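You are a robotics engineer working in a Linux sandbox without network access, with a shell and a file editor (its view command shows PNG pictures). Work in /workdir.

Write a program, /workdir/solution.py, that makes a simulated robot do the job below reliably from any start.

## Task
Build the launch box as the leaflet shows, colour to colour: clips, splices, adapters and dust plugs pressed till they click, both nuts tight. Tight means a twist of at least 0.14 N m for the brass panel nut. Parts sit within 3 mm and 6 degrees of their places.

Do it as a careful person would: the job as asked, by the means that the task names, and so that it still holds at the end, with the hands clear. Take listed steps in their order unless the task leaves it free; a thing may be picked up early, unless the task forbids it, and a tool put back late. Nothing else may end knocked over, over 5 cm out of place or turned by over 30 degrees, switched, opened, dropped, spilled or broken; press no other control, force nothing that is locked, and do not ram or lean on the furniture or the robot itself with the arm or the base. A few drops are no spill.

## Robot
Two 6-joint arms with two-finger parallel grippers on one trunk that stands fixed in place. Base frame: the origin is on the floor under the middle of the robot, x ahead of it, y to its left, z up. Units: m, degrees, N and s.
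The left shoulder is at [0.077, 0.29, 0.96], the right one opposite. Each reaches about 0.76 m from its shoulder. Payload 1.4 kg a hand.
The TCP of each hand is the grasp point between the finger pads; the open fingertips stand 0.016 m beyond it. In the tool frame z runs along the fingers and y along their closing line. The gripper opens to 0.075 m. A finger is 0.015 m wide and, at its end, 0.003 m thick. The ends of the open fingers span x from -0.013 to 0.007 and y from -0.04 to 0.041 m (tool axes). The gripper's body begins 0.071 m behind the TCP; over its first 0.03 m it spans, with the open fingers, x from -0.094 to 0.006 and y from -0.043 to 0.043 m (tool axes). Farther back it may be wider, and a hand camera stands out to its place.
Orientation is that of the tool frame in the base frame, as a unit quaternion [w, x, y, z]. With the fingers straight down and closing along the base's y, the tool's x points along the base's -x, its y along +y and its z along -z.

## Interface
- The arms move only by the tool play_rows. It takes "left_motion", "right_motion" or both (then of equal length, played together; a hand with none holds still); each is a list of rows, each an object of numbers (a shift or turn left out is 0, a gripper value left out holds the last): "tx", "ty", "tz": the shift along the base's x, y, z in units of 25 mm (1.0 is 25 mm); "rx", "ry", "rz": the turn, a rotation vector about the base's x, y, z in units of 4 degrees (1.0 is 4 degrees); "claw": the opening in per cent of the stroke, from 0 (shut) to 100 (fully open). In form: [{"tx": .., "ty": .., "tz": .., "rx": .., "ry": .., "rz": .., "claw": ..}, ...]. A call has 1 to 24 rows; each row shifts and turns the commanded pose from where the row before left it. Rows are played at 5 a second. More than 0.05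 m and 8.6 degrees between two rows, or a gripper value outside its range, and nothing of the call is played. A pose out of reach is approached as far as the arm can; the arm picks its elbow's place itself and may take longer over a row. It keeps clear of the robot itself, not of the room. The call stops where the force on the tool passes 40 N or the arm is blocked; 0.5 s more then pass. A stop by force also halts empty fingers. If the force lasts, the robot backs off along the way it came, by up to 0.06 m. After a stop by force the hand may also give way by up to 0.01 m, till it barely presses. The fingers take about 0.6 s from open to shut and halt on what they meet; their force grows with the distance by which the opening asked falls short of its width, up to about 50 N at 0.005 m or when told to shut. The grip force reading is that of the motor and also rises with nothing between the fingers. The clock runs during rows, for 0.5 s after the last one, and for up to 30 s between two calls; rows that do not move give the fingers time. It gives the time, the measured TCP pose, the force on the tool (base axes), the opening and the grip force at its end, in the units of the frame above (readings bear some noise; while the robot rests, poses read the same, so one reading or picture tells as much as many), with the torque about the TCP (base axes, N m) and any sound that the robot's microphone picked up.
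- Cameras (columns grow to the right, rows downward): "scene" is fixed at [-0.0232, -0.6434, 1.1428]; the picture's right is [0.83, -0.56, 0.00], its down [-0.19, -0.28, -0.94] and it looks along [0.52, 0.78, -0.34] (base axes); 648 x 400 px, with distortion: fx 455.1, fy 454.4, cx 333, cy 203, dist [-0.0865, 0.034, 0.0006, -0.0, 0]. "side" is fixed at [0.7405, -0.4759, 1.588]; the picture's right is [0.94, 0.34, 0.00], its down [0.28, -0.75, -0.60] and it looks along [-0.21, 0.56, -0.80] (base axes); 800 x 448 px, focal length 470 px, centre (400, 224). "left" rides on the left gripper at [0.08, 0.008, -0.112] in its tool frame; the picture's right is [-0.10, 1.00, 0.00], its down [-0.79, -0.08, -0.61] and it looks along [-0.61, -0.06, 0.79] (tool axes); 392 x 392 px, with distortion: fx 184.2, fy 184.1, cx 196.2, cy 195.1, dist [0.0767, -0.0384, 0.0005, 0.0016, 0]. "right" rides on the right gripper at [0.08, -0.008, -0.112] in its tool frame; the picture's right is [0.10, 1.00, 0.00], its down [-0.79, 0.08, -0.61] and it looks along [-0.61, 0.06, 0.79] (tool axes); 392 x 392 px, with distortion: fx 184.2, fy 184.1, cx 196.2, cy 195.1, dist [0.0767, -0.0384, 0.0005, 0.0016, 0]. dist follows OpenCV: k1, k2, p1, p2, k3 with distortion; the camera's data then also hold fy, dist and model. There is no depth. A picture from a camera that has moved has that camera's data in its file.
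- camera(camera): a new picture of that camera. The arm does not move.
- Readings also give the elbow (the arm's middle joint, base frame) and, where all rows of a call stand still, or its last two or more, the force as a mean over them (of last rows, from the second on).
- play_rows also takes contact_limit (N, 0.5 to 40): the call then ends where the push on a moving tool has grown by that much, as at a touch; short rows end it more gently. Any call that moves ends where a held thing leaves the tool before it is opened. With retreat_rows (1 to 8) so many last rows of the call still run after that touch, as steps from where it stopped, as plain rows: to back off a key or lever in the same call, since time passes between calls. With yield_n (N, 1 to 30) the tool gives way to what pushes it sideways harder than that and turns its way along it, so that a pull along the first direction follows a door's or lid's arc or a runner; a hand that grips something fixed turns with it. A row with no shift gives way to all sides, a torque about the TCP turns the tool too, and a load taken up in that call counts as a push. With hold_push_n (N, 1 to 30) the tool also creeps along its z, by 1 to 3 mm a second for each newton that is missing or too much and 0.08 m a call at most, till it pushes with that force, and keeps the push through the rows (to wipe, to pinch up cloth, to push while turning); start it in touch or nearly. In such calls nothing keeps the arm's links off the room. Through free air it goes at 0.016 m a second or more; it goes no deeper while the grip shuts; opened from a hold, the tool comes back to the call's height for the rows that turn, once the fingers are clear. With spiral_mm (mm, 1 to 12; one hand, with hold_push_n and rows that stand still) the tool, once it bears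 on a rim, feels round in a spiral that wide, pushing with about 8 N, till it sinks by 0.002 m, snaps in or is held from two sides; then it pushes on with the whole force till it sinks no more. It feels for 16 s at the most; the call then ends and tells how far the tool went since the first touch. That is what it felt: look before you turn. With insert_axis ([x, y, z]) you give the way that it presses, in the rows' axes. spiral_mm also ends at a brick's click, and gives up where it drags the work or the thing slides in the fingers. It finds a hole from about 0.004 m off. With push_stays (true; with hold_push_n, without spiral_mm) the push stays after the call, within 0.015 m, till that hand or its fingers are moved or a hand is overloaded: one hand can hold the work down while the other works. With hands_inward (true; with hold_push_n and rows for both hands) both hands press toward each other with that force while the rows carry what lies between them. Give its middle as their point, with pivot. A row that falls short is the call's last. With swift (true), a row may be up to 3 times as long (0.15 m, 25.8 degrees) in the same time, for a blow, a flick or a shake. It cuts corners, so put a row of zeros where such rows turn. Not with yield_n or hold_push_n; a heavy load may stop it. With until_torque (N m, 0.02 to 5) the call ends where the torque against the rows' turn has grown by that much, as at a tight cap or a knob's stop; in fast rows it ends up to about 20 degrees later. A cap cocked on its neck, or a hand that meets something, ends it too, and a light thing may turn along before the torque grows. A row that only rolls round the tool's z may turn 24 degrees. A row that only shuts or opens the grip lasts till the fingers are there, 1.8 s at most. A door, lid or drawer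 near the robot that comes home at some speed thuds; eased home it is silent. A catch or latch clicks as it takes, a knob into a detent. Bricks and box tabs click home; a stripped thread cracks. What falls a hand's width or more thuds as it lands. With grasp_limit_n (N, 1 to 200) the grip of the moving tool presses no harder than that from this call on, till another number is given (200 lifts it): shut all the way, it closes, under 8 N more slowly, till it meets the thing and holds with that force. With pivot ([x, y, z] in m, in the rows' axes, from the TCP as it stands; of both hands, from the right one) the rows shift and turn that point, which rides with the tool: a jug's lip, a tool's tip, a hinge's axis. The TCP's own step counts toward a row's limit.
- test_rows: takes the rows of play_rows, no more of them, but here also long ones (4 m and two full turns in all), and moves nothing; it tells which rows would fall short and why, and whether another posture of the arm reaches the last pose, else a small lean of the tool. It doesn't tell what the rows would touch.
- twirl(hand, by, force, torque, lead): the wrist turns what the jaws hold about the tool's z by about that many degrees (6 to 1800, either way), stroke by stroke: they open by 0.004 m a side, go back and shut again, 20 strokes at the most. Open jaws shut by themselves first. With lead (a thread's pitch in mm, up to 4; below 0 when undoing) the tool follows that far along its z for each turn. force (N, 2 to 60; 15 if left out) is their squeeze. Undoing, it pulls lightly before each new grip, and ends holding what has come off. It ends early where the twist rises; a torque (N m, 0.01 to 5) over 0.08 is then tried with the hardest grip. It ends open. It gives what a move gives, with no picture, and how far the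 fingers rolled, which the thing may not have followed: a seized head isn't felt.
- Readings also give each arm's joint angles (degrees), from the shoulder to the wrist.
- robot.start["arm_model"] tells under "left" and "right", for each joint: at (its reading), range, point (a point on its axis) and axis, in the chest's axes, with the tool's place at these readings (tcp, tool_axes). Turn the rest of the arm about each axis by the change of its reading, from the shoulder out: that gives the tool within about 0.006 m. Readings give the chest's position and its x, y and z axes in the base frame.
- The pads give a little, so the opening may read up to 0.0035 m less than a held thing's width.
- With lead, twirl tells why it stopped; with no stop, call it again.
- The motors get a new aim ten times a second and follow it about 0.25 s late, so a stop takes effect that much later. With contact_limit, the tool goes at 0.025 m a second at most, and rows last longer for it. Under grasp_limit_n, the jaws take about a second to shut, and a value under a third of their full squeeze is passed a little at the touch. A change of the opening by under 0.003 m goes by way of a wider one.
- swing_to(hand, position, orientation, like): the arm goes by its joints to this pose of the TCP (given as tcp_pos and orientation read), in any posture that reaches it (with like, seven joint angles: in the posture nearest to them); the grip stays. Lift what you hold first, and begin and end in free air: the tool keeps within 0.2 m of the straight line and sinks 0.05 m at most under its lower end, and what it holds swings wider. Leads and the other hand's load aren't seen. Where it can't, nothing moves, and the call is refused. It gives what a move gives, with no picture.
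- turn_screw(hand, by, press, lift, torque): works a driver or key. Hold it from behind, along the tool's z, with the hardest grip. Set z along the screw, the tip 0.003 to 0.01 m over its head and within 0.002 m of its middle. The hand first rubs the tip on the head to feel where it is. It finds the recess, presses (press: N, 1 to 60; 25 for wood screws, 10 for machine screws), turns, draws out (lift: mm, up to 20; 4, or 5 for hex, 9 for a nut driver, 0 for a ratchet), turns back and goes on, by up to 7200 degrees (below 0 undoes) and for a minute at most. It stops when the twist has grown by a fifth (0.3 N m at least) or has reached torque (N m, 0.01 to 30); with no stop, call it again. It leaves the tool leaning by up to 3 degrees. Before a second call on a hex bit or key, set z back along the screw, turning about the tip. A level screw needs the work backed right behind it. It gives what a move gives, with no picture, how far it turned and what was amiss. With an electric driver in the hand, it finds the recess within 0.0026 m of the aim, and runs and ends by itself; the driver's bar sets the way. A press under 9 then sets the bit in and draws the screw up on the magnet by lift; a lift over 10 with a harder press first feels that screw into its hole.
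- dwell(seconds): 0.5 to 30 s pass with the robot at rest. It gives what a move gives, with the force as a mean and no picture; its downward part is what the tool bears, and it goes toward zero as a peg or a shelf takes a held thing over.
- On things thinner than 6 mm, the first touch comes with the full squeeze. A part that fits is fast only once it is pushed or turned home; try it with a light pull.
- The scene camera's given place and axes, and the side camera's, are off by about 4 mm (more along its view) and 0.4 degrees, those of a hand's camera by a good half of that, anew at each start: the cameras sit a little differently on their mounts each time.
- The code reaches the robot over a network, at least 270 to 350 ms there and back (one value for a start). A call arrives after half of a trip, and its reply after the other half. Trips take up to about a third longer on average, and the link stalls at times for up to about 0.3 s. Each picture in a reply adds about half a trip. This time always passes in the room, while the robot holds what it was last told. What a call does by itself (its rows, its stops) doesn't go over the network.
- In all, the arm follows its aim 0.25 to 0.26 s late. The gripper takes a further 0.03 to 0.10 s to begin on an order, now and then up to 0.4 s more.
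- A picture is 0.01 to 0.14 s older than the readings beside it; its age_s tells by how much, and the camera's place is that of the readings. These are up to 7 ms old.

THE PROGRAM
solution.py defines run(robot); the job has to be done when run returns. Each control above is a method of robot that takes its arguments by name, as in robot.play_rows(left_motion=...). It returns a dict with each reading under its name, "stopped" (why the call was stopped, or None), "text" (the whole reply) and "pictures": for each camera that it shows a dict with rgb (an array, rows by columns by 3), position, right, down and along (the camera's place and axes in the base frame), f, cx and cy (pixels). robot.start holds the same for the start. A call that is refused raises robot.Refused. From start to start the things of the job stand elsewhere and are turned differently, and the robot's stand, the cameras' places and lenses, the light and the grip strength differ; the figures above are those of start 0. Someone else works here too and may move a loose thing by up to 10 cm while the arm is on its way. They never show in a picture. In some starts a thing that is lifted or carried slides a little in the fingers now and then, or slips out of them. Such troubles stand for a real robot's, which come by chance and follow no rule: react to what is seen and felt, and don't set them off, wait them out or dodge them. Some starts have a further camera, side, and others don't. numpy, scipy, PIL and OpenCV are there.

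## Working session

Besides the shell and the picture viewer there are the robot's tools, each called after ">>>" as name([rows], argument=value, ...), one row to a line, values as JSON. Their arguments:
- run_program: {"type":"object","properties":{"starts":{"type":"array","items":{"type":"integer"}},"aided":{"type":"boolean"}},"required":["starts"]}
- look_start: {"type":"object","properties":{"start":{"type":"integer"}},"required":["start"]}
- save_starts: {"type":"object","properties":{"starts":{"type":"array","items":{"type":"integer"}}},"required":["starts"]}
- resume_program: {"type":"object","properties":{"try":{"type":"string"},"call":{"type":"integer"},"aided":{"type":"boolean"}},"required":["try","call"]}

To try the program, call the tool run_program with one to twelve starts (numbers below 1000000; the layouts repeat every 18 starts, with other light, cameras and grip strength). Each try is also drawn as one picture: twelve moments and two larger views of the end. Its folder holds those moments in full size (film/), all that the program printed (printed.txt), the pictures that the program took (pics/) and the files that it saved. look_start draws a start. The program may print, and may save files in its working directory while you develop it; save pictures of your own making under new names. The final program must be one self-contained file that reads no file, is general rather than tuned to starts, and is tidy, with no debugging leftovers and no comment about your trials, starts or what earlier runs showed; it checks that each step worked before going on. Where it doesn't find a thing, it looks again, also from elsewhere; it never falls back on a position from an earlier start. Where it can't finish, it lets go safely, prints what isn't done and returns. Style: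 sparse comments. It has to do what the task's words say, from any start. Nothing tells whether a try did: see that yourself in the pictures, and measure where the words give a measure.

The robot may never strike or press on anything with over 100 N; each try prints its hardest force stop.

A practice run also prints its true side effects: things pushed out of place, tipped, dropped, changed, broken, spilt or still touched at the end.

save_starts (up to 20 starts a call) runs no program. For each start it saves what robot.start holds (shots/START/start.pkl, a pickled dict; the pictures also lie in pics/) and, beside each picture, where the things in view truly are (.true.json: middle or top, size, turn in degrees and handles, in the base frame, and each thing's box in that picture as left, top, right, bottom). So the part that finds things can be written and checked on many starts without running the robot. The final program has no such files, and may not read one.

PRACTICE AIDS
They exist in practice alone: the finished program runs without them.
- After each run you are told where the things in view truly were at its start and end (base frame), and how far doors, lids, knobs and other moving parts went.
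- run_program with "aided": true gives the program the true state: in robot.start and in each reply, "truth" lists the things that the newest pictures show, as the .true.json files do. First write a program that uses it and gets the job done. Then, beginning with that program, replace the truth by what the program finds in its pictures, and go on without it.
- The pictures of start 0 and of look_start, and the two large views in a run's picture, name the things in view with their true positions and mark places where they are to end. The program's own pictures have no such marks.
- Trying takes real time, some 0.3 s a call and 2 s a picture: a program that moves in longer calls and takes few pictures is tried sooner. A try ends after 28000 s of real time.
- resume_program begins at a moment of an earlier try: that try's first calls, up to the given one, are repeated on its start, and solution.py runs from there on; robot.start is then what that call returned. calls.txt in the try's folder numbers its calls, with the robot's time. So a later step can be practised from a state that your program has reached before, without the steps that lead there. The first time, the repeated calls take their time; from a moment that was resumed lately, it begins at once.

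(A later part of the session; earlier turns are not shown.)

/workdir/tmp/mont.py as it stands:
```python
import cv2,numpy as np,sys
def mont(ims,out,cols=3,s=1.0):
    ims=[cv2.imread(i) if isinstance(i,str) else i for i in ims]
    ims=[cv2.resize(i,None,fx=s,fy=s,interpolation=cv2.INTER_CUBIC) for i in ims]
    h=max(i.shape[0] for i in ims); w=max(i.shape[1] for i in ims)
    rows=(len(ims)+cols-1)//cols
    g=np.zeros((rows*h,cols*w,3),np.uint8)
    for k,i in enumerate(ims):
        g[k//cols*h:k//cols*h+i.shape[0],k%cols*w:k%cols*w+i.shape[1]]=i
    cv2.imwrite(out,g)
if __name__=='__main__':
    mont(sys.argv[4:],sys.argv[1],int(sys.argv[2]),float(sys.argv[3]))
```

```bash
cd /workdir; cat src/a_geom.py src/b_vision.py
```

```text
"""Builds the launch box: spools, hub clips, splices, panel, nuts, adapters, dust plugs.

The arms calibrate themselves on the case, bring it within upright reach and then fit each part
with an upright hand, aimed by what the hand camera sees of both the part and its seat.
"""
import itertools

import cv2
import numpy as np
from scipy.spatial.transform import Rotation

rad = np.radians
norm = np.linalg.norm
MM = 1e-3
UP = np.array([0.0, 0.0, 1.0])
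TABLE = 0.74
SIGN = {'left': -1, 'right': 1}


# ---------------------------------------------------------------- geometry

def rot_x(a):
    c, s = np.cos(a), np.sin(a)
    return np.array([[1, 0, 0], [0, c, -s], [0, s, c]])


def rot_y(a):
    c, s = np.cos(a), np.sin(a)
    return np.array([[c, 0, s], [0, 1, 0], [-s, 0, c]])


def rot_z(a):
    c, s = np.cos(a), np.sin(a)
    return np.array([[c, -s, 0], [s, c, 0], [0, 0, 1]])


def rot(v):
    return cv2.Rodrigues(np.array(v, float))[0]


def rotvec(R):
    return Rotation.from_matrix(R).as_rotvec()


def unit(v):
    return v / (norm(v, axis=-1, keepdims=True) + 1e-12)


def wrap(a, period=2 * np.pi):
    return (a + period / 2) % period - period / 2


def pose(R=None, p=(0, 0, 0)):
    T = np.eye(4)
    T[:3, 3] = p
    if R is not None:
        T[:3, :3] = R
    return T


def flat(x, y, yaw, z=TABLE):
    return pose(rot_z(yaw), (x, y, z))


def inv(T):
    return pose(T[:3, :3].T, -T[:3, :3].T @ T[:3, 3])


def apply(T, X):
    return np.asarray(X) @ T[:3, :3].T + T[:3, 3]


def twist(v):
    return pose(rot(v[3:]), v[:3])


def untwist(T):
    return np.r_[T[:3, 3], rotvec(T[:3, :3])]


def shifted(T, d):
    return pose(T[:3, :3], T[:3, 3] + d)


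def turned(T, v, about):
    """T turned by the rotation vector v about a point, both in T's parent frame."""
    return pose(rot(v) @ T[:3, :3], about + rot(v) @ (T[:3, 3] - about))


def yaw_of(T):
    return np.arctan2(T[1, 0], T[0, 0])


def tilt_of(T):
    return np.arccos(np.clip(T[2, 2], -1, 1))


def aligning(a, b):
    """The least rotation vector that takes direction a to b."""
    c = np.cross(a, b)
    return unit(c) * np.arctan2(norm(c), np.dot(a, b))


def jacobian(f, x, step):
    y = f(x)
    return y, np.column_stack([(f(x + e * step) - y) / step for e in np.eye(len(x))])


# ---------------------------------------------------------------- kinematics

TOOL = np.array([0.044, 0.0, 0.1663])
UPPER, FORE, FORE_RISE, WRIST = 0.264, 0.245, 0.06, 0.0739
Q_LOW, Q_HIGH = rad([-110, -40, 19, -88, -88, -118]), rad([110, 118, 170, 88, 88, 118])


def shoulder(side):
    return np.array([0.06, -0.3 * SIGN[side], 0.96])


def chain(side, q):
    """Points on the joint axes, the axes, and the tool's pose."""
    A = rot_z(q[0])
    p0 = shoulder(side)
    p1 = p0 + 0.02 * A[:, 0]
    p2 = p1 + A @ rot_y(q[1]) @ [0, 0, UPPER]
    p3 = p2 + A @ rot_y(q[1] + q[2]) @ [-FORE_RISE, 0, FORE]
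    L = A @ rot_y(q[1] + q[2] + q[3])
    p4 = p3 + WRIST * L[:, 2]
    R = L @ rot_x(q[4]) @ rot_z(q[5])
    axes = np.array([UP, A[:, 1], A[:, 1], A[:, 1], L[:, 0], R[:, 2]])
    return np.array([p0, p1, p2, p3, p4, p4]), axes, pose(R, p4 + R @ TOOL)


def forward(side, q):
    return chain(side, q)[2]


def inverse(side, T):
    R = T[:3, :3]
    w = T[:3, 3] - R @ TOOL - shoulder(side)
    q1 = np.arctan2(w[1], w[0])
    M = rot_z(-q1) @ R
    q5 = -np.arcsin(np.clip(M[1, 2], -1, 1))
    pitch = np.arctan2(M[0, 2], M[2, 2]) % (2 * np.pi)
    q6 = yaw_of((rot_y(pitch) @ rot_x(q5)).T @ M)
    r = np.hypot(w[0], w[1]) - 0.02 - WRIST * np.sin(pitch)
    u = w[2] - WRIST * np.cos(pitch)
    fore = np.hypot(FORE, FORE_RISE)
    c = (r * r + u * u - UPPER ** 2 - fore ** 2) / (2 * UPPER * fore)
    if abs(c) > 1:
        return None
    bend = np.arccos(c)
    q2 = np.arctan2(r, u) - np.arctan2(fore * np.sin(bend), UPPER + fore * c)
    q3 = bend + np.arctan2(FORE_RISE, FORE)
    return np.array([q1, q2, q3, pitch - q2 - q3, q5, q6])


def slack(q):
    """Degrees to the nearest joint limit."""
    return -90.0 if q is None else np.degrees(min((q - Q_LOW).min(), (Q_HIGH - q).min()))


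def tool_jacobian(side, q):
    points, axes, T = chain(side, q)
    return np.vstack([np.cross(axes, T[:3, 3] - points).T, axes.T])


def gravity(side, q):
    """Rough torque of the arm's weight on each joint."""
    p, axes, T = chain(side, q)
    centres = np.array([p[0], (p[1] + p[2]) / 2, (p[2] + p[3]) / 2, (p[3] + p[4]) / 2,
                        p[4] + 0.03 * T[:3, 2], p[4] + 0.085 * T[:3, 2]])
    mass = np.array([0, 1.47, 0.98, 0.47, 0.4, 0.7])
    arm = np.cumsum((mass[:, None] * centres)[::-1], 0)[::-1] - np.cumsum(mass[::-1])[::-1, None] * p
    return 9.81 * (axes[:, 1] * arm[:, 0] - axes[:, 0] * arm[:, 1])


def downward(yaw, pitch=0.0):
    """Fingers down, camera behind them as seen along yaw; pitch swings the fingertips ahead."""
    return rot_z(yaw) @ rot_y(-pitch) @ np.diag([-1.0, 1.0, -1.0])


# ---------------------------------------------------------------- models (sizes in mm)

def box(x, y, z0, z1, dx, dy, colour=''):
    return False, np.array([x, y, (z0 + z1) / 2]) * MM, np.array([dx, dy, z1 - z0]) * MM / 2, colour


def disc(x, y, z0, z1, d, colour=''):
    return (True,) + box(x, y, z0, z1, d, d, colour)[1:]


RGB = dict(table=(95, 98, 104), black=(35, 35, 37), alu=(185, 185, 188), white=(190, 188, 182),
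           steel=(150, 150, 155), hole=(60, 60, 64), shade=(70, 68, 64), yellow=(215, 165, 20),
           orange=(215, 80, 25), red=(180, 35, 35), purple=(120, 80, 170), brass=(170, 130, 40),
           blue=(30, 55, 185), green=(40, 130, 55), beige=(200, 170, 115), teal=(45, 155, 165))
HUBS = {'yellow': (-46, 24), 'orange': (46, 24)}
CRADLES = ((-36, -36), (36, -36))
STUDS = ((-88, -14), (88, -14))
PORTS = {'blue': (-54, -38), 'green': (-18, -38), 'beige': (18, -38), 'teal': (54, -38)}
RIM = 54.5
PLATE = 2.0


def case_solids():
    s = [box(0, 0, 0, 3, 206, 136, 'black'), box(0, -68, 16.5, 39.4, 110.6, 0.05, 'yellow')]
    for e in (-1, 1):
        s += [box(0, e * 66.5, 0, RIM, 206, 3, 'black'), box(e * 101.5, 0, 0, RIM, 3, 136, 'black')]
    for colour, (x, y) in HUBS.items():
        s += [disc(x, y, 3, 3.3, 40.3, colour), disc(x, y, 3, 27.2, 14.4, colour), disc(x, y, 3, 38.3, 5, 'steel')]
    for x, y in STUDS:
        s += [box(np.sign(x) * 90, y, 0, 47, 20, 20, 'black'), disc(x, y, 47, 58, 5, 'steel')]
    for (x0, y), e in itertools.product(CRADLES, (-1, 1)):
        x = x0 + 16.7 * e
        for bx, by, top, dx, dy in ((x, y, 14.2, 11.7, 13.3), (x + 4.6 * e, y, 18.1, 2.5, 13.3),
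                                    (x, y - 5.45, 19.5, 11.7, 2.5), (x, y + 5.45, 19.5, 11.7, 2.5)):
            s += [box(bx, by, 3, top, dx, dy, 'shade'), box(bx, by, top, top + 0.02, dx, dy, 'white')]
    return s


def panel_solids():
    top, paint = PLATE, PLATE + 0.02
    s = [box(0, 0, 0, top, 198, 128, 'alu'), box(0, 14, 20, 26.5, 65, 13.3, 'black')]
    for colour, (x, y) in PORTS.items():
        s += [box(x, y, top, paint, 14, 11.6, 'hole')]
        s += [box(x, y + 11 * e, top, paint, 28, 6, colour) for e in (-1, 1)]
    for x, y in STUDS:
        s += [disc(x, y, top, paint, 7.2, 'hole'), disc(np.sign(x) * 26, 14, top, 20, 7.6, 'black')]
    return s


def moved(solids, dx, dy, dz, colour=None):
    return [(r, c + np.array([dx, dy, dz]) * MM, h, colour or k) for r, c, h, k in solids]


# Slabs from the foot up; 'dark' and 'light' mark a hole's mouth and the splice's cap.
SHAPES = {
    'spool': [disc(0, 0, 0, 2, 56), disc(0, 0, 2, 24, 50, 'none'), disc(0, 0, 24, 26, 56),
              disc(0, 0, 26, 26.02, 16, 'none')],
    'clip': [disc(0, 0, 0, 12, 24)],
    'splice': [box(0, 0, 0, 4.5, 38, 6), box(0, 0, 4.5, 7, 30, 5, 'light')],
    'nut': [disc(0, 0, 0, 2, 15), disc(0, 0, 2, 7, 12), disc(0, 0, 7, 18, 22)],
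    'adapter': [box(0, 0, 0, 11, 13.4, 11), box(0, 0, 11, 13, 22, 11), box(0, 0, 13, 26, 13.4, 11),
                box(0, 0, 26, 26.02, 10, 7.6, 'dark')],
    'plug': [box(0, 0, 0, 8, 9.5, 7), box(0, 0, 8, 10, 13, 11), box(0, 0, 10, 21, 11, 6)],
}


class Model:
    """Upright boxes and cylinders in one frame, for ray casting and edge fitting."""

    def __init__(self, solids, backdrop='table'):
        self.solids = solids
        self.round = np.array([s[0] for s in solids])
        self.mid = np.array([s[1] for s in solids])
        self.half = np.array([s[2] for s in solids])
        self.rgb = np.array([RGB[s[3]] for s in solids] + [RGB[backdrop]], float)
        self.fixed = self.fixed_edges()

    @staticmethod
    def along(a, b):
        n = int(np.clip(norm(b - a) / 0.0025, 2, 30))
        return np.c_[a + (b - a) * (np.arange(n)[:, None] + 1) / (n + 1), np.tile(unit(b - a), (n, 1))]

    def fixed_edges(self):
        out = []
        for is_round, c, h, _ in self.solids:
            ends = [(1,) if v < 1e-4 else (-1, 1) for v in h]
            if is_round:
                a = np.linspace(0, 2 * np.pi, int(np.clip(2500 * h[0], 10, 40)), endpoint=False)
                ring = np.c_[np.cos(a), np.sin(a), 0 * a]
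                out += [np.c_[c + h[0] * ring + e * h[2] * UP, np.cross(UP, ring)] for e in ends[2]]
                continue
            for i in np.flatnonzero(h >= MM):
                j, k = (i + 1) % 3, (i + 2) % 3
                E = np.diag(h)
                for m in (c + a * E[j] + b * E[k] for a in ends[j] for b in ends[k]):
                    out.append(self.along(m - E[i], m + E[i]))
        return np.vstack(out)

    def edges(self, eye):
        """Points on the edges with their tangents."""
        out = [self.fixed]
        for c, h in zip(self.mid[self.round], self.half[self.round]):
            e = (eye - c)[:2]
            if h[2] > MM and norm(e) > h[0]:
                for a in np.arctan2(e[1], e[0]) + np.array([-1, 1]) * np.arccos(h[0] / norm(e)):
                    m = c + h[0] * np.array([np.cos(a), np.sin(a), 0])
                    out.append(self.along(m - h[2] * UP, m + h[2] * UP))
        out = np.vstack(out)
        return out[:, :3], out[:, 3:]

    def distance(self, X):
        """Signed distance of the nearest point to the nearest solid."""
        d = abs(X[:, None] - self.mid) - self.half
        d[:, self.round, :2] = (norm(X[:, None, :2] - self.mid[self.round, :2], axis=2)
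                                - self.half[self.round, 0])[..., None] * [1, 0] - [0, 1]
        return (norm(np.maximum(d, 0), axis=2) + np.minimum(d.max(2), 0)).min(initial=1.0)

    def cast(self, eye, rays):
        """Distance to and index of the first solid on each ray (-1: none)."""
        rel = self.mid - eye
        i, k = np.nonzero((rel ** 2).sum(1) - (rays @ rel.T) ** 2 < (self.half ** 2).sum(1))
        d, c, h = np.where(abs(rays[i]) < 1e-9, 1e-9, rays[i]), rel[k], self.half[k]
        near, far = (c - np.sign(d) * h) / d, (c + np.sign(d) * h) / d
        r = self.round[k]
        a, b = (d[r, :2] ** 2).sum(1), (d[r, :2] * c[r, :2]).sum(1)
        q = b * b - a * ((c[r, :2] ** 2).sum(1) - h[r, 0] ** 2)
        root = np.sqrt(np.maximum(q, 0))
        near[r, :2] = np.where(q > 0, (b - root) / a, np.inf)[:, None]
        far[r, :2] = ((b + root) / a)[:, None]
        t = near.max(1)
        hit = np.flatnonzero((t < far.min(1)) & (t > 0))
        hit = hit[np.argsort(-t[hit])]
        dist, index = np.full(len(rays), np.inf), np.full(len(rays), -1)
        dist[i[hit]], index[i[hit]] = t[hit], k[hit]
        return dist, index


# ---------------------------------------------------------------- pictures

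class View:
    """One picture. T is the camera's pose; hidden marks the pixels that the hand covers."""

    def __init__(self, pic):
        self.rgb = np.asarray(pic['rgb'], np.float32)[..., :3]
        self.size = np.array(self.rgb.shape[1::-1])
        self.f = np.array([pic['f'], pic.get('fy') or pic['f']], float)
        self.c = np.array([pic['cx'], pic['cy']], float)
        self.k = np.zeros(5) if pic.get('dist') is None else np.array(pic['dist'], float)
        U, _, Vt = np.linalg.svd(np.column_stack([pic['right'], pic['down'], pic['along']]))
        self.T = pose(U @ Vt, pic['position'])
        self.hidden = np.zeros(self.rgb.shape[:2], bool)

    def distort(self, n):
        x, y = n[..., 0], n[..., 1]
        r = np.minimum(x * x + y * y, 2.2)
        k1, k2, p1, p2, k3 = self.k
        g = 1 + r * (k1 + r * (k2 + r * k3))
        return np.stack([x * g + 2 * p1 * x * y + p2 * (r + 2 * x * x),
                         y * g + 2 * p2 * x * y + p1 * (r + 2 * y * y)], -1)

    def project(self, X):
        return self.distort(np.clip(X[..., :2] / np.maximum(X[..., 2:], 1e-3), -4, 4)) * self.f + self.c

    def pixel(self, X):
        return self.project(apply(inv(self.T), X))

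    def rays(self, uv):
        d = (np.asarray(uv, float) - self.c) / self.f
        n = d.copy()
        for _ in range(6):
            n += d - self.distort(n)
        return unit(np.concatenate([n, np.ones_like(n[..., :1])], -1))

    def ground(self, uv, z):
        d = self.rays(uv) @ self.T[:3, :3].T
        return self.T[:3, 3] + d * (z - self.T[2, 3]) / np.minimum(d[..., 2:], -1e-3)

    def shows(self, uv, margin=3):
        inside = (uv >= margin).all(-1) & (uv <= self.size - 1 - margin).all(-1)
        ij = np.int32(np.clip(uv + 0.5, 0, self.size - 1))
        return inside & ~self.hidden[ij[..., 1], ij[..., 0]]

    def sample(self, uv):
        uv = uv.astype(np.float32)
        return cv2.remap(self.rgb, uv[..., 0], uv[..., 1], cv2.INTER_CUBIC, borderMode=cv2.BORDER_REPLICATE)

    def covered(self, X, grow=0):
        """Mask of the convex hull of points given in the camera's frame."""
        mask = np.zeros(self.hidden.shape, np.uint8)
        X = X[X[:, 2] > 0.01]
        if len(X) > 2:
            cv2.fillConvexPoly(mask, cv2.convexHull(np.int32(self.project(X) * 8)), 1, shift=3)
        return (cv2.dilate(mask, np.ones((2 * grow + 1,) * 2, np.uint8)) if grow else mask) > 0


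def visible_edges(view, model, M):
    """Edge points of a model at M (in the camera's frame), with image normals and colour steps."""
    eye = inv(M)[:3, 3]
    P, T = model.edges(eye)
    X = apply(M, P)
    keep = (X[:, 2] > 0.03) & view.shows(view.project(X))
    P, T = P[keep], T[keep]
    keep = model.cast(eye, unit(P - eye))[0] > norm(P - eye, axis=1) - 0.4 * MM
    P, T = P[keep], T[keep]
    uv = view.project(apply(M, P))
    N = unit(view.project(apply(M, P + T * 1e-4)) - uv)[:, ::-1] * [-1, 1]
    beside = uv + N * np.array([-1.4, -0.3, 0.3, 1.4])[:, None, None]
    rgb = model.rgb[model.cast(eye, view.rays(beside.reshape(-1, 2)) @ M[:3, :3])[1]].reshape(4, -1, 3)
    keep = (rgb[1] != rgb[2]).any(1) & (rgb[0] == rgb[1]).all(1) & (rgb[2] == rgb[3]).all(1)
    return P[keep], N[keep], unit(rgb[2] - rgb[1])[keep]


def match_edges(view, uv, N, step, reach):
    """The nearest strong colour step along each normal, and a weight for it."""
    s = np.arange(-reach - 0.75, reach + 0.76, 0.25)
    line = uv[:, None] + N[:, None] * s[:, None]
    side = N[:, None, ::-1] * [0.7, -0.7]
    g = np.einsum('nsc,nc->ns', sum(view.sample(line + e * side) for e in (-1, 0, 1)) / 3, step)
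    g, s = g[:, 4:] - g[:, :-4], s[3:-3]
    peak = (g[:, 1:-1] >= g[:, :-2]) & (g[:, 1:-1] > g[:, 2:])
    j = (g[:, 1:-1] * peak * np.exp(-0.5 * (s / reach) ** 2)).argmax(1)
    i = np.arange(len(uv))
    a, b, c = g[i, j], g[i, j + 1], g[i, j + 2]
    good = peak[i, j] & (b > 7)
    offset = np.where(good, s[j] + 0.125 * (a - c) / np.minimum(a - 2 * b + c, -1e-6), 0)
    return uv + N * offset[:, None], good * np.clip(b / 30, 0, 1)


def fit_edges(view, model, M, reaches=(6, 4, 2.5, 2), sigma=(0.01, 0.05)):
    """Refines M. Returns it with the share of edges met and the information on its twist."""
    start, prior = M, np.diag(np.repeat(0.3 / np.array(sigma), 3) ** 2)
    for n, reach in enumerate(reaches):
        if n % 2 == 0 or n == len(reaches) - 1:
            P, N, step = visible_edges(view, model, M)
        if len(P) < 25:
            return M, 0.0, prior
        found, weight = match_edges(view, view.project(apply(M, P)), N, step, reach)
        for _ in range(3):
            r, J = jacobian(lambda v: ((view.project(apply(M @ twist(v), P)) - found) * N).sum(1), np.zeros(6), 1e-5)
            w = weight / (1 + (r / (0.15 * reach)) ** 2)
            H = J.T @ (J * w[:, None])
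            M = M @ twist(-np.linalg.solve(H + prior, J.T @ (w * r) + prior @ untwist(inv(start) @ M)))
    return M, float(np.mean((weight > 0) & (abs(r) < 0.6))), H + prior


# ---------------------------------------------------------------- small parts in pictures

def slab_faces(solid):
    """Faces of a slab: corner points, outward normal, and the shading channels that they feed."""
    is_round, c, h, mark = solid
    if is_round:
        a = np.linspace(0, 2 * np.pi, 20, endpoint=False)
        ring = np.c_[np.cos(a), np.sin(a), 0 * a] * h[0] * 1.008
    else:
        ring = np.array([[1, -1, 0], [1, 1, 0], [-1, 1, 0], [-1, -1, 0]]) * h
    low, high = c + ring - h[2] * UP, c + ring + h[2] * UP
    faces = [(high, UP), (low, -UP)]
    if h[2] > 1e-4:
        faces += [(np.array([low[i - 1], low[i], high[i], high[i - 1]]), unit(ring[i - 1] + ring[i]))
                  for i in range(len(ring))]
    out = []
    for points, n in faces:
        feed = np.r_[n ** 2, 0]
        if mark == 'none':
            feed *= 0
        elif mark == 'dark':
            feed = np.array([0, 0, 0, 1.0])
        elif mark == 'light':
            feed = np.r_[feed[:3] * 0.5, 0.5]
        out.append((points, n, tuple(255.0 * feed)))
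    return out


class Shape:
    """A small part as a stack of slabs, drawn as coverage maps for its differently lit faces."""
    FINE = 5

    def __init__(self, slabs):
        self.slabs = slabs
        self.round = slabs[0][0]
        self.light = any(s[3] == 'light' for s in slabs)
        faces = [(s[1][2], f) for s in slabs for f in slab_faces(s)]
        self.level = np.array([z for z, _ in faces])
        self.span = np.array([s[2][2] for s in slabs for _ in slab_faces(s)])
        self.points = np.vstack([f[0] for _, f in faces])
        self.ends = np.cumsum([0] + [len(f[0]) for _, f in faces])
        self.normals = np.array([f[1] for _, f in faces])
        self.feeds = [f[2] for _, f in faces]
        self.hull = np.unique(self.points.round(6), axis=0)
        self.height = self.hull[:, 2].max()
        self.middle = UP * self.height / 2
        self.radius = norm(self.hull - self.middle, axis=1).max()

    def draw(self, view, M, corner, size):
        eye = inv(M)[:3, 3]
        uv = np.int32(((view.project(apply(M, self.points)) - corner + 0.5) * self.FINE - 0.5) * 16)
        canvas = np.zeros((size[1] * self.FINE, size[0] * self.FINE, 4), np.uint8)
        front = np.flatnonzero(((eye - self.points[self.ends[:-1]]) * self.normals).sum(1) > 0)
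        for i in front[np.argsort((self.span - abs(self.level - eye[2]))[front], kind='stable')]:
            cv2.fillConvexPoly(canvas, uv[self.ends[i]:self.ends[i + 1]], self.feeds[i], shift=4)
        small = cv2.resize(canvas, tuple(int(v) for v in size), interpolation=cv2.INTER_AREA)
        return cv2.GaussianBlur(np.float32(small) / 255, (5, 5), 0.55)


class Patch:
    """The pixels round a part, reduced to how much of the part's colour each one holds."""

    def __init__(self, view, colour, centre, radius, ignore=None):
        self.view = view
        X = apply(inv(view.T), centre)
        uv = view.project(X)
        reach = np.ptp(view.project(X + radius * np.r_[np.eye(3), -np.eye(3)]), axis=0) / 2 + 4
        self.corner = np.int32(np.clip(uv - reach, 0, view.size - 8))
        self.size = np.int32(np.clip(uv + reach + 1, self.corner + 8, view.size)) - self.corner
        window = np.s_[self.corner[1]:self.corner[1] + self.size[1], self.corner[0]:self.corner[0] + self.size[0]]
        rgb = view.rgb[window] / view.white
        own = view.colours[window] == colour
        near = cv2.dilate(np.uint8(own), np.ones((5, 5), np.uint8)) > 0
        foreign = cv2.dilate(np.uint8((view.colours[window] != '') & ~near), np.ones((3, 3), np.uint8)) > 0
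        self.use = ~(view.fingers[window] | foreign & ~own)
        if ignore is not None:
            self.use &= ~ignore[window]
        own &= self.use
        self.count = int(own.sum())
        hue = rgb[own].mean(0) if self.count else np.array(RGB[colour], float)
        tint = rgb @ unit(hue - hue.mean())
        light = rgb.sum(2)
        inner = cv2.erode(np.uint8(own), cv2.getStructuringElement(cv2.MORPH_CROSS, (3, 3))) > 0
        self.inner = inner[self.use]
        self.tint = tint[self.use] / (np.percentile(tint[own], 80) if self.count else 60)
        self.light = light[self.use][self.inner] / (np.percentile(light[own], 80) if self.count else 1)

    def misfit(self, shape, T):
        """Residuals of the part at T, with the brightness of each face left free."""
        A = shape.draw(self.view, inv(self.view.T) @ T, self.corner, self.size)[self.use]
        upward = T[2, :3] ** 2
        expect = np.r_[0.6 + 0.4 * upward, 1.2 if shape.light else 0.4]
        B = np.c_[A, np.ones(len(A))]
        ridge = np.diag([2.0, 2, 2, 2, 100])
        a = np.linalg.solve(B.T @ B + ridge, B.T @ self.tint + ridge @ np.r_[expect, 0])
        a[:4] = np.clip(a[:4], 0.3 * expect, 1.7 * expect)
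        C = A[self.inner]
        b = np.linalg.solve(C.T @ C + np.eye(4), C.T @ self.light + expect)
        if shape.light:
            b[3] = max(b[3], 1.5 * b[:3].mean())
        return np.r_[B @ a - self.tint, 0.8 * (C @ b - self.light)]


def refine(residual, x, step, rounds=6):
    """Gauss-Newton with central differences; returns the parameters and the sum of squares."""
    r = residual(x)
    for _ in range(rounds):
        J = np.column_stack([(residual(x + e) - residual(x - e)) / 2 for e in np.diag(step)])
        d = -np.linalg.solve(J.T @ J + 1e-3 * np.eye(len(x)), J.T @ r)
        d /= max(1.0, abs(d).max() / 8)
        for gain in (1.0, 0.4):
            trial = residual(x + gain * d * step)
            if trial @ trial < r @ r:
                x, r = x + gain * d * step, trial
                break
        else:
            break
        if abs(d).max() < 0.15:
            break
    return x, float(r @ r)
```

```bash
cd /workdir; cat src/c_arm.py
```

```text
# ---------------------------------------------------------------- arms

STROKE = 0.075
TIP = 0.0155
SAFE = 0.87
CHEST = np.array([0.06, 0.0, 0.96])
BACKLASH = rad([0.17, 0.04, 0, 0, 0.05, 0.03])
FRICTION = rad([0.28, 0.8, 0.65, 0.36, 0.36, 0.36])
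READY = rad([0, 22, 85, 70, 0, 0])
SUBSETS = [np.array(s) for s in itertools.product((False, True), repeat=6)]


# Along a finger in the tool's frame: z, the x of its flared edge, its thickness (mm).
FINGER = np.array([(15.5, -5, 2), (0, -19, 4.5), (-20, -37, 11), (-40, -57, 21), (-50, -72, 27), (-58, -96, 33)])


def finger_points(width):
    out = []
    for z in np.r_[15.5:-1:-3.1, -4:-60:-6]:
        back, thick = (np.interp(-z, -FINGER[:, 0], FINGER[:, i]) for i in (1, 2))
        out += [(x, y, z) for x in np.linspace(back, 6, 4 + int(-back / 9)) for y in (0, thick)]
    one = np.array(out) * MM + [0, width / 2, 0]
    return np.r_[one, one * [1, -1, 1]]


def body_points():
    body = itertools.product(np.linspace(-96, 8, 7), np.linspace(-52, 52, 7), (-60, -95))
    camera = itertools.product((30, 60, 80, 100), (-24, 0, 24), (-97, -125))
    wrist = itertools.product((-80, -8), (-36, 0, 36), (-130, -170))
    return np.array([*body, *camera, *wrist]) * MM


BODY = body_points()


class Trouble(Exception):
    """A step went wrong in a way that looking again may mend."""


class Rig:
    """Kalman filter over the trunk's lean, each arm's errors and the places of case and panel."""
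    SLOT = {'left': np.r_[0:24, 48:54], 'right': np.r_[24:54], 'case': np.r_[54:57], 'panel': np.r_[57:60]}

    def __init__(self):
        # Per joint: offset, flex under gravity, play under gravity; then the camera's mount.
        mean = rad([0] * 6 + [0, .05, .04, .2, .15, 0] + [0, 0, 0, .07, .08, 0] + [0] * 6)
        spread = np.r_[rad([.5, .7, .8, 2.3, 1.3, 2.3, 0, .025, .07, .1, .2, 0, 0, 0, 0, .07, .04, .05]),
                       [2.2 * MM] * 3, rad([.25] * 3)]
        self.x = np.r_[mean, mean, np.array([0, 0, -4, 0, -15, 0]) * MM, np.zeros(6)]
        self.P = np.diag(np.r_[spread, spread, np.array([8, 4, 3.5, 4, 6, 8]) * MM, np.ones(6)] ** 2)

    def place(self, name):
        return flat(*self.x[self.SLOT[name]])

    def reset(self, name, T, shift=0.03, turn=0.2):
        i = self.SLOT[name]
        self.x[i] = T[0, 3], T[1, 3], yaw_of(T)
        self.P[i], self.P[:, i] = 0, 0
        self.P[i, i] = np.array([shift, shift, turn]) ** 2

    def update(self, view, name, M, information):
        """Takes in a sighting M of case or panel; False if it does not fit what is known."""
        arm = view.arm
        i = np.r_[self.SLOT[arm.side], self.SLOT[name]]

        def misfit(v):
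            camera = arm.tool_at(view.q, view.lash, v) @ twist(v[33:]) @ arm.mount(v)
            return untwist(inv(flat(*v[30:33])) @ camera @ M)

        x = self.x
        for _ in range(2):
            r, J = jacobian(misfit, np.r_[x[i], np.zeros(6)], 1e-5)
            noise = J[:, 33:] * np.repeat([0.4 * MM, rad(0.11)], 3)
            H = np.zeros((6, len(x)))
            H[:, i] = J[:, :33]
            S = H @ self.P @ H.T + noise @ noise.T + np.linalg.inv(information)
            gain = self.P @ H.T @ np.linalg.inv(S)
            surprise = r + H @ (self.x - x)
            x = self.x - gain @ surprise
        self.last = surprise @ np.linalg.solve(S, surprise)
        if self.last > 40:
            return False
        self.x, self.P = x, self.P - gain @ S @ gain.T
        return True


def between(A, B, s):
    return pose(rot(s * rotvec(B[:3, :3] @ A[:3, :3].T)) @ A[:3, :3], A[:3, 3] + s * (B[:3, 3] - A[:3, 3]))


def gap(A, B):
    """Shift and turn from A to B in the base's axes."""
    return np.r_[B[:3, 3] - A[:3, 3], rotvec(B[:3, :3] @ A[:3, :3].T)]


class Arm:
    """q holds the joints as read, aim the joints as commanded, tool the true pose of the TCP."""
    WEIGHT = np.array([1 / MM, 1 / MM, 0.6 / MM, 1 / rad(1.6), 1 / rad(1.6), 1 / rad(1.0)])

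    def __init__(self, robot, side, rig):
        self.robot, self.side, self.rig = robot, side, rig
        self.base = shoulder(side)
        self.lash = np.zeros(6)
        self.lag = np.outer(FRICTION, [-1, 1])
        self.claw = None
        self.q = None
        self.read(robot.start)
        self.aim = self.q
        self.camera = inv(forward(side, self.q)) @ View(robot.start['pictures'][side]).T

    def read(self, reply):
        j, e = reply[self.side + '_joint angles'], SIGN[self.side]
        w, *xyz = reply[self.side + '_orientation']
        q = self.fused(rad([e * j[0], j[1], j[3], j[4], e * (j[5] - 90), e * j[6]]),
                       pose(Rotation.from_quat([*xyz, w]).as_matrix(), reply[self.side + '_tcp_pos']), rad(0.04))
        if self.q is not None:
            self.lash = np.clip(self.lash - (q - self.q), -BACKLASH, BACKLASH)
        self.q, self.reply = q, reply
        self.width = reply[self.side + '_grip_width']
        self.force = np.array(reply[self.side + '_force'])

    def fused(self, q, T, turn):
        """Joint angles that agree best with their rounded readings and with the tool's pose."""
        weight = 1 / np.repeat([0.07 * MM, turn], 3)
        J = tool_jacobian(self.side, q) * weight[:, None]
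        return q + np.linalg.solve(J.T @ J + np.eye(6) / rad(0.04) ** 2, J.T @ (gap(forward(self.side, q), T) * weight))

    def error(self, q, lash, x=None):
        x = self.rig.x[Rig.SLOT[self.side]] if x is None else x
        g = gravity(self.side, q)
        return x[:6] + x[6:12] * g + x[12:18] * np.tanh(g / 0.05) + lash

    def tool_at(self, q, lash, x=None):
        return self.trunk(x) @ forward(self.side, q + self.error(q, lash, x))

    def trunk(self, x=None):
        x = self.rig.x[Rig.SLOT[self.side]] if x is None else x
        return shifted(turned(np.eye(4), x[27:30], CHEST), x[24:27])

    def mount(self, x=None):
        x = self.rig.x[Rig.SLOT[self.side]] if x is None else x
        return self.camera @ twist(x[18:24])

    @property
    def tool(self):
        return self.tool_at(self.q, self.lash)

    def solve(self, T):
        """Joint readings that put the true TCP at T, or None."""
        q = inverse(self.side, inv(self.trunk()) @ T)
        return None if q is None else q - self.error(q - self.error(q, 0), 0)

    def play(self, stops, opening=None, pace=0.04, **options):
        """Commands a run through joint vectors, in rows no longer than pace."""
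        aims = [self.aim]
        for q in stops:
            q0 = aims[-1]
            poses = [forward(self.side, q0 + (q - q0) * s) for s in np.linspace(0, 1, 9)]
            steps = np.array([gap(a, b) for a, b in zip(poses, poses[1:])])
            n = int(8 * max(norm(steps[:, :3], axis=1).max() / pace, norm(steps[:, 3:], axis=1).max() / rad(8))) + 1
            aims += [q0 + (q - q0) * (k + 1) / n for k in range(n)]
        for first in range(0, len(aims) - 1, 24):
            part = aims[first:first + 25]
            poses = [forward(self.side, q) for q in part]
            rows = [dict(zip(('tx', 'ty', 'tz', 'rx', 'ry', 'rz'), (gap(a, b) / np.repeat([0.025, rad(4)], 3)).tolist()))
                    for a, b in zip(poses, poses[1:])]
            if opening is not None:
                rows[0]['claw'] = float(np.clip(100 * opening / STROKE, 0, 100))
            self.read(self.robot.play_rows(**{self.side + '_motion': rows}, **options))
            self.aim = part[-1]
            if self.reply['stopped'] or 'out of reach' in self.reply['text']:
                reply = self.reply
                self.sync()
                return reply
        return self.reply

    def grip(self, opening, **options):
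        return self.play([self.aim], opening, **options)

    def sweep(self, stops, opening=None, pace=0.04):
        self.play(stops, opening, pace)
        self.lash = -BACKLASH * np.tanh((self.aim - self.q) / rad(0.1))

    def worth_moving(self, goal):
        """The joints whose move gains more than their stick and slip would cost."""
        J = tool_jacobian(self.side, self.q) * self.WEIGHT[:, None]
        e = gap(self.tool, goal) * self.WEIGHT
        scatter = (norm(J, axis=0) * rad([0.14, 0.1, 0.1, 0.06, 0.06, 0.1])) ** 2

        def cost(free):
            rest = e - J[:, free] @ np.linalg.lstsq(J[:, free], e, rcond=None)[0] if free.any() else e
            return rest @ rest + scatter[free].sum()

        return min(SUBSETS, key=cost)

    def glide(self, goal, pace=0.012, opening=None, **options):
        """A straight move in which each joint's command leads by its friction."""
        free = self.worth_moving(goal)
        if not free.any():
            return False
        start, q0, load = self.tool, self.q, self.aim - self.q
        d = gap(start, goal)
        n = int(max(norm(d[:3]) / pace, norm(d[3:]) / rad(300 * pace))) + 1
        q, lash, aims, joints = q0, self.lash, [], np.arange(6)
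        for k in range(n):
            T, last, before = between(start, goal, (k + 1) / n), q, lash
            for _ in range(3):
                J = tool_jacobian(self.side, q) * self.WEIGHT[:, None] * free
                step = np.linalg.lstsq(J, gap(self.tool_at(q, lash), T) * self.WEIGHT, rcond=1e-4)[0]
                q = np.clip(q + step, Q_LOW + rad(1), Q_HIGH - rad(1))
                lash = np.clip(before - 99 * (q - last), -BACKLASH, BACKLASH) if k == 0 else before
            way = np.where(q > last, 1, -1)
            lead = way * np.maximum(way * self.lag[joints, (way + 1) // 2], way * load * (n == 1))
            aims.append(np.where(free, np.clip(q + lead, Q_LOW, Q_HIGH), self.aim))
        self.play(aims, opening, **options)
        if not self.reply['stopped']:
            for j in np.flatnonzero(free & (way * (self.q - q0) > rad(0.04))):
                seen = way[j] * np.clip(way[j] * (self.aim[j] - self.q[j]), 0.2 * FRICTION[j], 1.6 * FRICTION[j])
                self.lag[j, (way[j] + 1) // 2] += 0.3 * (seen - self.lag[j, (way[j] + 1) // 2])
        return True

    def sync(self):
        """Takes up the present pose as the command, after the robot has moved its aim by itself."""
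        T = forward(self.side, np.clip(self.q, Q_LOW + rad(0.5), Q_HIGH - rad(0.5)))
        *xyz, w = Rotation.from_matrix(T[:3, :3]).as_quat().tolist()
        self.read(self.robot.swing_to(hand=self.side, position=T[:3, 3].tolist(), orientation=[w, *xyz]))
        self.aim = inverse(self.side, T)

    def descend(self, goal, heights):
        """Steps down onto goal, mending the sideways error on the way; the shoulder never reverses."""
        for h in heights:
            h = min(h, self.tool[2, 3] - goal[2, 3] - 0.5 * MM)
            self.glide(shifted(goal, UP * h), 0.006)

    def settle(self, goal, tolerance=0.5, tries=6):
        for _ in range(tries):
            if norm(gap(self.tool, goal) * self.WEIGHT * [1, 1, 1, 0.4, 0.4, 0.4]) < tolerance or not self.glide(goal):
                break

    def look(self):
        view = View(self.robot.camera(camera=self.side)['pictures'][self.side])
        view.arm, view.lash, view.width = self, self.lash, self.width
        view.q = self.fused(self.q, view.T @ inv(self.camera), rad(0.02))
        self.locate(view)
        return view

    def locate(self, view):
        view.tool = self.tool_at(view.q, view.lash)
        view.T = view.tool @ self.mount()
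```

```bash
cd /workdir; cat tmp/plib.py; cat tmp/show.py; cat tmp/truth.py
```

```text
# ---- probe helpers
import pickle, time, os
np.set_printoptions(precision=2, suppress=True, linewidth=200)
deg = np.degrees
LOG = []
def tpose(t): return flat(t['centre'][0], t['centre'][1], rad(t['yaw']), t['foot_top_z'][0])
def note(r):
    return [l for l in r['text'].split('\n') if not l.startswith(('time:', 'left_', 'right_', 'chest', 'left joints', 'right joints', 'stopped'))]
class Spy:
    def __init__(s, robot): s.r = robot; s.start = robot.start; s.n = 0; s.truth = robot.start.get('truth'); s.tag = ''
    def __getattr__(s, name):
        def call(**kw):
            r = getattr(s.r, name)(**kw); s.n += 1
            if name == 'camera': s.pic = r['pictures'][kw['camera']]; s.truth = r.get('truth')
            elif note(r) or r['stopped']: print('  !', s.n, name, r['stopped'], note(r))
            return r
        return call
def rough_mask(v):
    m = np.zeros((392, 392), np.uint8)
    cv2.fillPoly(m, [np.int32([[0, 262], [55, 255], [140, 160], [250, 160], [325, 225], [355, 262], [392, 262], [392, 392], [0, 392]])], 1)
    return m > 0
def snap(arm, tag):
    v = arm.look(); v.hidden = rough_mask(v)
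    LOG.append(dict(kind='cam', tag=tag, h=arm.side, pic=arm.robot.pic, truth=arm.robot.truth, T=v.T, tool=v.tool, q=v.q, aim=arm.aim, lash=v.lash, width=arm.width, n=arm.robot.n)); return v
def acquire(v, model, W, wide):
    M0 = inv(v.T) @ W
    if not wide: return fit_edges(v, model, M0, (4, 2.5, 2))
    best = None
    for a, b in [(0,0),(-2,0),(2,0),(0,2),(0,-2),(-2,-2),(2,2),(-2,2),(2,-2),(4,0),(-4,0),(0,4),(0,-4),(4,3),(4,-3),(-4,3),(-4,-3),(6,0),(-6,0)]:
        r = fit_edges(v, model, pose(rot(rad([a, b, 0]))) @ M0, (8, 6, 4, 2.5, 2), (0.02, 0.08))
        if best is None or r[1] > best[1]: best = r
        if best[1] > .7: break
    return best
def sight(arm, rig, name, model, tag, wide=False):
    v = snap(arm, tag); M, sc, H = acquire(v, model, rig.place(name), wide)
    ok = sc > .55 and rig.update(v, name, M, H)
    LOG[-1].update(M=M, sc=sc, H=H)
    print(tag, 'score %.2f' % sc, ok, 'chi %.1f' % getattr(rig, 'last', 0), rig.x[Rig.SLOT[name]] * [1e3, 1e3, 57.3]); arm.locate(v)
    return v, M
def viewpoints(arm, c, n, rng):
    out = []
    while len(out) < n:
        p = np.array([rng.uniform(.3, .62), c[1] + rng.uniform(-.22, .22), rng.uniform(.87, .96)])
        R = rot(rad(rng.normal(0, 16, 3)) * [1, 1, 0]) @ downward(rng.uniform(-3.14, 3.14)); T = pose(R, p); q = arm.solve(T)
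        if slack(q) < 5 or q[2] < rad(30) or R[2, 2] > -.75: continue
        X = apply(inv(T @ arm.camera), c)
        if X[2] > .1 and abs(X[0] / X[2]) < .5 and -.65 < X[1] / X[2] < -.2 and norm(X) < .32: out.append(q)
    return sorted(out, key=lambda q: q[5])
class Ctx: pass
def begin(robot, load=None):
    c = Ctx(); c.robot = Spy(robot); c.rig = Rig()
    if load:
        st = pickle.load(open(load, 'rb')); c.robot.start = dict(robot.start, pictures=st['pics']); c.robot.n = st['n']
    c.pics = c.robot.start['pictures']
    c.L, c.R = Arm(c.robot, 'left', c.rig), Arm(c.robot, 'right', c.rig); c.case = Model(case_solids()); c.top = Model(case_solids() + moved(panel_solids(), 0, 0, 47))
    c.T = c.robot.start.get('truth')
    if load:
        c.rig.x, c.rig.P = st['rig']; c.T = st['T']
        for a in (c.L, c.R): a.__dict__.update(st[a.side])
    return c
def keep(c, name):
    pickle.dump(dict(n=c.robot.n, pics=c.pics, T=c.T, rig=(c.rig.x, c.rig.P), **{a.side: {k: getattr(a, k) for k in ('aim', 'lag', 'lash', 'claw', 'camera')} for a in (c.L, c.R)}), open(name + '.pkl', 'wb'))
    print('== saved', name, 'call', c.robot.n)
def thing(c, name, near=(.06, .3), fresh=False):
    return min((t for t in (c.robot.truth if fresh else c.T) if name in t['name']), key=lambda t: np.hypot(t['centre'][0] - near[0], t['centre'][1] - near[1]))
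def tell(c, name, near):
    try:
        t = thing(c, name, near, True); C = tpose(thing(c, 'launch case', fresh=True))
        print('   truth', t['name'], 'in case', apply(inv(C), t['centre']) * 1e3, 'foot', round(t['foot_top_z'][0] * 1e3 - 740), 'yaw', t['yaw'], 'tilt', t['tilt'], 'case', C[:2, 3] * 1e3, deg(yaw_of(C)).round(1), {k: v for k, v in t.items() if k not in ('name', 'centre', 'size', 'yaw', 'tilt', 'box', 'foot_top_z')})
    except ValueError: print('   truth: not seen', name)
def above(a, G, z=SAFE):
    T = pose(G[:3, :3], [G[0, 3], G[1, 3], z])
    for t in range(0, 40, 2):
        d = unit(np.r_[(G[:3, 3] - a.base)[:2], 0]); q = a.solve(turned(T, np.cross(d, UP) * rad(t), T[:3, 3]))
        if slack(q) > 2: return q
    raise ValueError('unreachable')
def go(a, G, opening=None, h=.03):
    print('   slack', round(slack(a.solve(G)), 1), round(slack(a.solve(shifted(G, UP * h))), 1))
    a.sweep([above(a, a.tool), above(a, G), a.solve(shifted(G, UP * h))], opening)
def err(a, G): e = gap(G, a.tool); return np.r_[e[:3] * 1e3, deg(e[3:])]
def pick(c, a, name, near, yaw, tip, opening, force=200, pitch=0):
    P = tpose(thing(c, name, near))
    for k in range(2):
        G = grasp_pose(P, yaw(P), tip, pitch)
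        if k == 0 or norm(P[:3, 3] - P0[:3, 3]) > .005: go(a, G, opening, .04); snap(a, 'hover')
        P0, P = P, tpose(thing(c, name, P[:2, 3], True))
    G = grasp_pose(P, yaw(P), tip, pitch)
    steps(a, G, (.025, .014, .007, .003, 0)); snap(a, 'open')
    a.grip(0, grasp_limit_n=force); a.play([a.aim] * 2); H = inv(a.tool) @ P; H[1, 3] = 0
    print('picked', name, err(a, G), 'width', a.width, 'grip', a.reply[a.side + '_grip_force']); snap(a, 'shut')
    a.glide(shifted(a.tool, UP * .04)); return H
def steps(a, G, hs):
    o = []
    for h in hs:
        f = a.worth_moving(shifted(G, UP * min(h, a.tool[2, 3] - G[2, 3] - .0005))); a.descend(G, [h]); e = err(a, G); o.append(''.join(str(j + 1) for j in range(6) if f[j]) + '(%.1f %.1f %.1f|%.1f)' % (e[0], e[1], e[2] - h * 1e3, norm(e[3:])))
    print('   ', *o)
def resync(a): a.sync()
def raw(a, rows, **kw):
    a.read(a.robot.play_rows(**{a.side + '_motion': rows}, **kw)); return a.reply
def best_yaw(c, a, H, seat, model, turns, width):
    out = []
    for t in turns:
        S = seat @ pose(rot_z(rad(t))); G = c.rig.place('case') @ S @ inv(H)
        sl = min(slack(a.solve(G)), slack(a.solve(shifted(G, UP * .05)))); cl = model.distance(apply(S @ inv(H), np.r_[finger_points(width), BODY]))
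        out.append((min(sl, 8) + min(cl * 1e3, 8) * 2 - 100 * (sl < 2), t, sl, cl * 1e3))
    print('   yaw', np.array(max(out))); return seat @ pose(rot_z(rad(max(out)[1])))
def insert(c, a, H, seat, model, tag, h0, push=12, spiral=3, off=(0, 0, 0), turns=range(0, 360, 10), extra=.008, rows=8):
    seat = best_yaw(c, a, H, seat, model, turns, a.width + extra)
    G = c.rig.place('case') @ seat @ inv(H); go(a, G, None, h0 + .035); a.glide(shifted(G, UP * (h0 + .02)))
    c.rig.reset('case', c.rig.place('case'), .005, .03); v, M = sight(a, c.rig, 'case', model, tag)
    G = v.T @ M @ seat @ inv(H); steps(a, shifted(G, np.array(off) * MM + UP * h0), (.013, .008, .004, .001)); snap(a, tag)
    print(tag, 'before', err(a, G), a.force); t0 = a.reply['time']
    raw(a, [{}] * rows, hold_push_n=push, **({'spiral_mm': spiral} if spiral else {}))
    print(tag, 'after', err(a, G), a.force, 'dt %.1f' % (a.reply['time'] - t0), 'w', a.width); snap(a, tag); return G
def leave(a, extra, G):
    a.sync(); a.grip(a.width + extra); print('  opened', err(a, G)); a.glide(shifted(a.tool, UP * .045)); snap(a, 'left')
def grasp_pose(P, yaw, tip, pitch=0):
    R = downward(yaw, pitch); return pose(R, P[:3, 3] + UP * tip - R[:, 2] * TIP)
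def seat_at(x, y, z, yaw=0): return pose(rot_z(rad(yaw)), np.array([x, y, z]) * MM)
def fetch(c, a, name, near, tip, opening, to, force=25, yawf=None, dyaw=0):
    P = tpose(thing(c, name, near)); az = np.arctan2(*(P[:3, 3] - a.base)[1::-1]); yf = yawf or (lambda P: az)
    pitch = next(p for p in rad(np.arange(0, 56, 3)) if min(slack(a.solve(shifted(grasp_pose(P, yf(P), tip, p), UP * h))) for h in (0, .04)) > 4)
    print('pitch', deg(pitch)); H = pick(c, a, name, near, yf, tip + .005 * np.sin(pitch), opening, force, pitch)
    P = a.tool @ H; G = flat(*to, yaw_of(P) + dyaw) @ inv(H); go(a, G, None, .03); steps(a, G, (.014, .006, .0005)); a.grip(a.width + .012); a.glide(shifted(a.tool, UP * .04)); snap(a, 'put')
    t = thing(c, name, to, True); print('   put', t['centre'], t['tilt']); c.T = [u for u in c.T if u is not thing(c, name, near)] + [t]
import pickle,sys,cv2,numpy as np
sys.path.insert(0,'/workdir/tmp')
from mont import mont
run,tag,cols,s=sys.argv[1],sys.argv[2],int(sys.argv[3]),float(sys.argv[4])
L=pickle.load(open(f'/workdir/runs/{run}/log.pkl','rb'))
C=[(i,l) for i,l in enumerate(L) if l['kind']=='cam' and any(t in l['tag'] for t in tag.split(','))]
if len(sys.argv)>5: C=[C[int(k)] for k in sys.argv[5].split(',')]
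crop=[int(v) for v in sys.argv[6].split(',')] if len(sys.argv)>6 else [0,0,392,300]
ims=[]
for i,l in C:
    im=cv2.resize(np.ascontiguousarray(l['pic']['rgb'][crop[1]:crop[3],crop[0]:crop[2],::-1]),None,fx=s,fy=s,interpolation=cv2.INTER_CUBIC)
    cv2.putText(im,f"{i} {l['tag']}",(3,14),0,.5,(255,255,255),1); ims.append(im)
mont(ims,'/workdir/tmp/a.png',cols)
import json,glob,sys
def truth(s):
    out=[]
    for f in sorted(glob.glob(f'/workdir/shots/{s}/pics/*.true.json')):
        for t in json.load(open(f))['things']:
            if not any(o['name']==t['name'] and o['centre']==t['centre'] for o in out): out.append(t)
    return out
if __name__=='__main__':
    for s in range(18):
        T=truth(s)
        print('START',s,len(T))
        for t in sorted(T,key=lambda t:t['name']):
            print('   ',t['name'],t['centre'],t['size'],t['yaw'],t['tilt'],{k:v for k,v in t.items() if k not in('name','centre','size','yaw','tilt','box','foot_top_z')})
```

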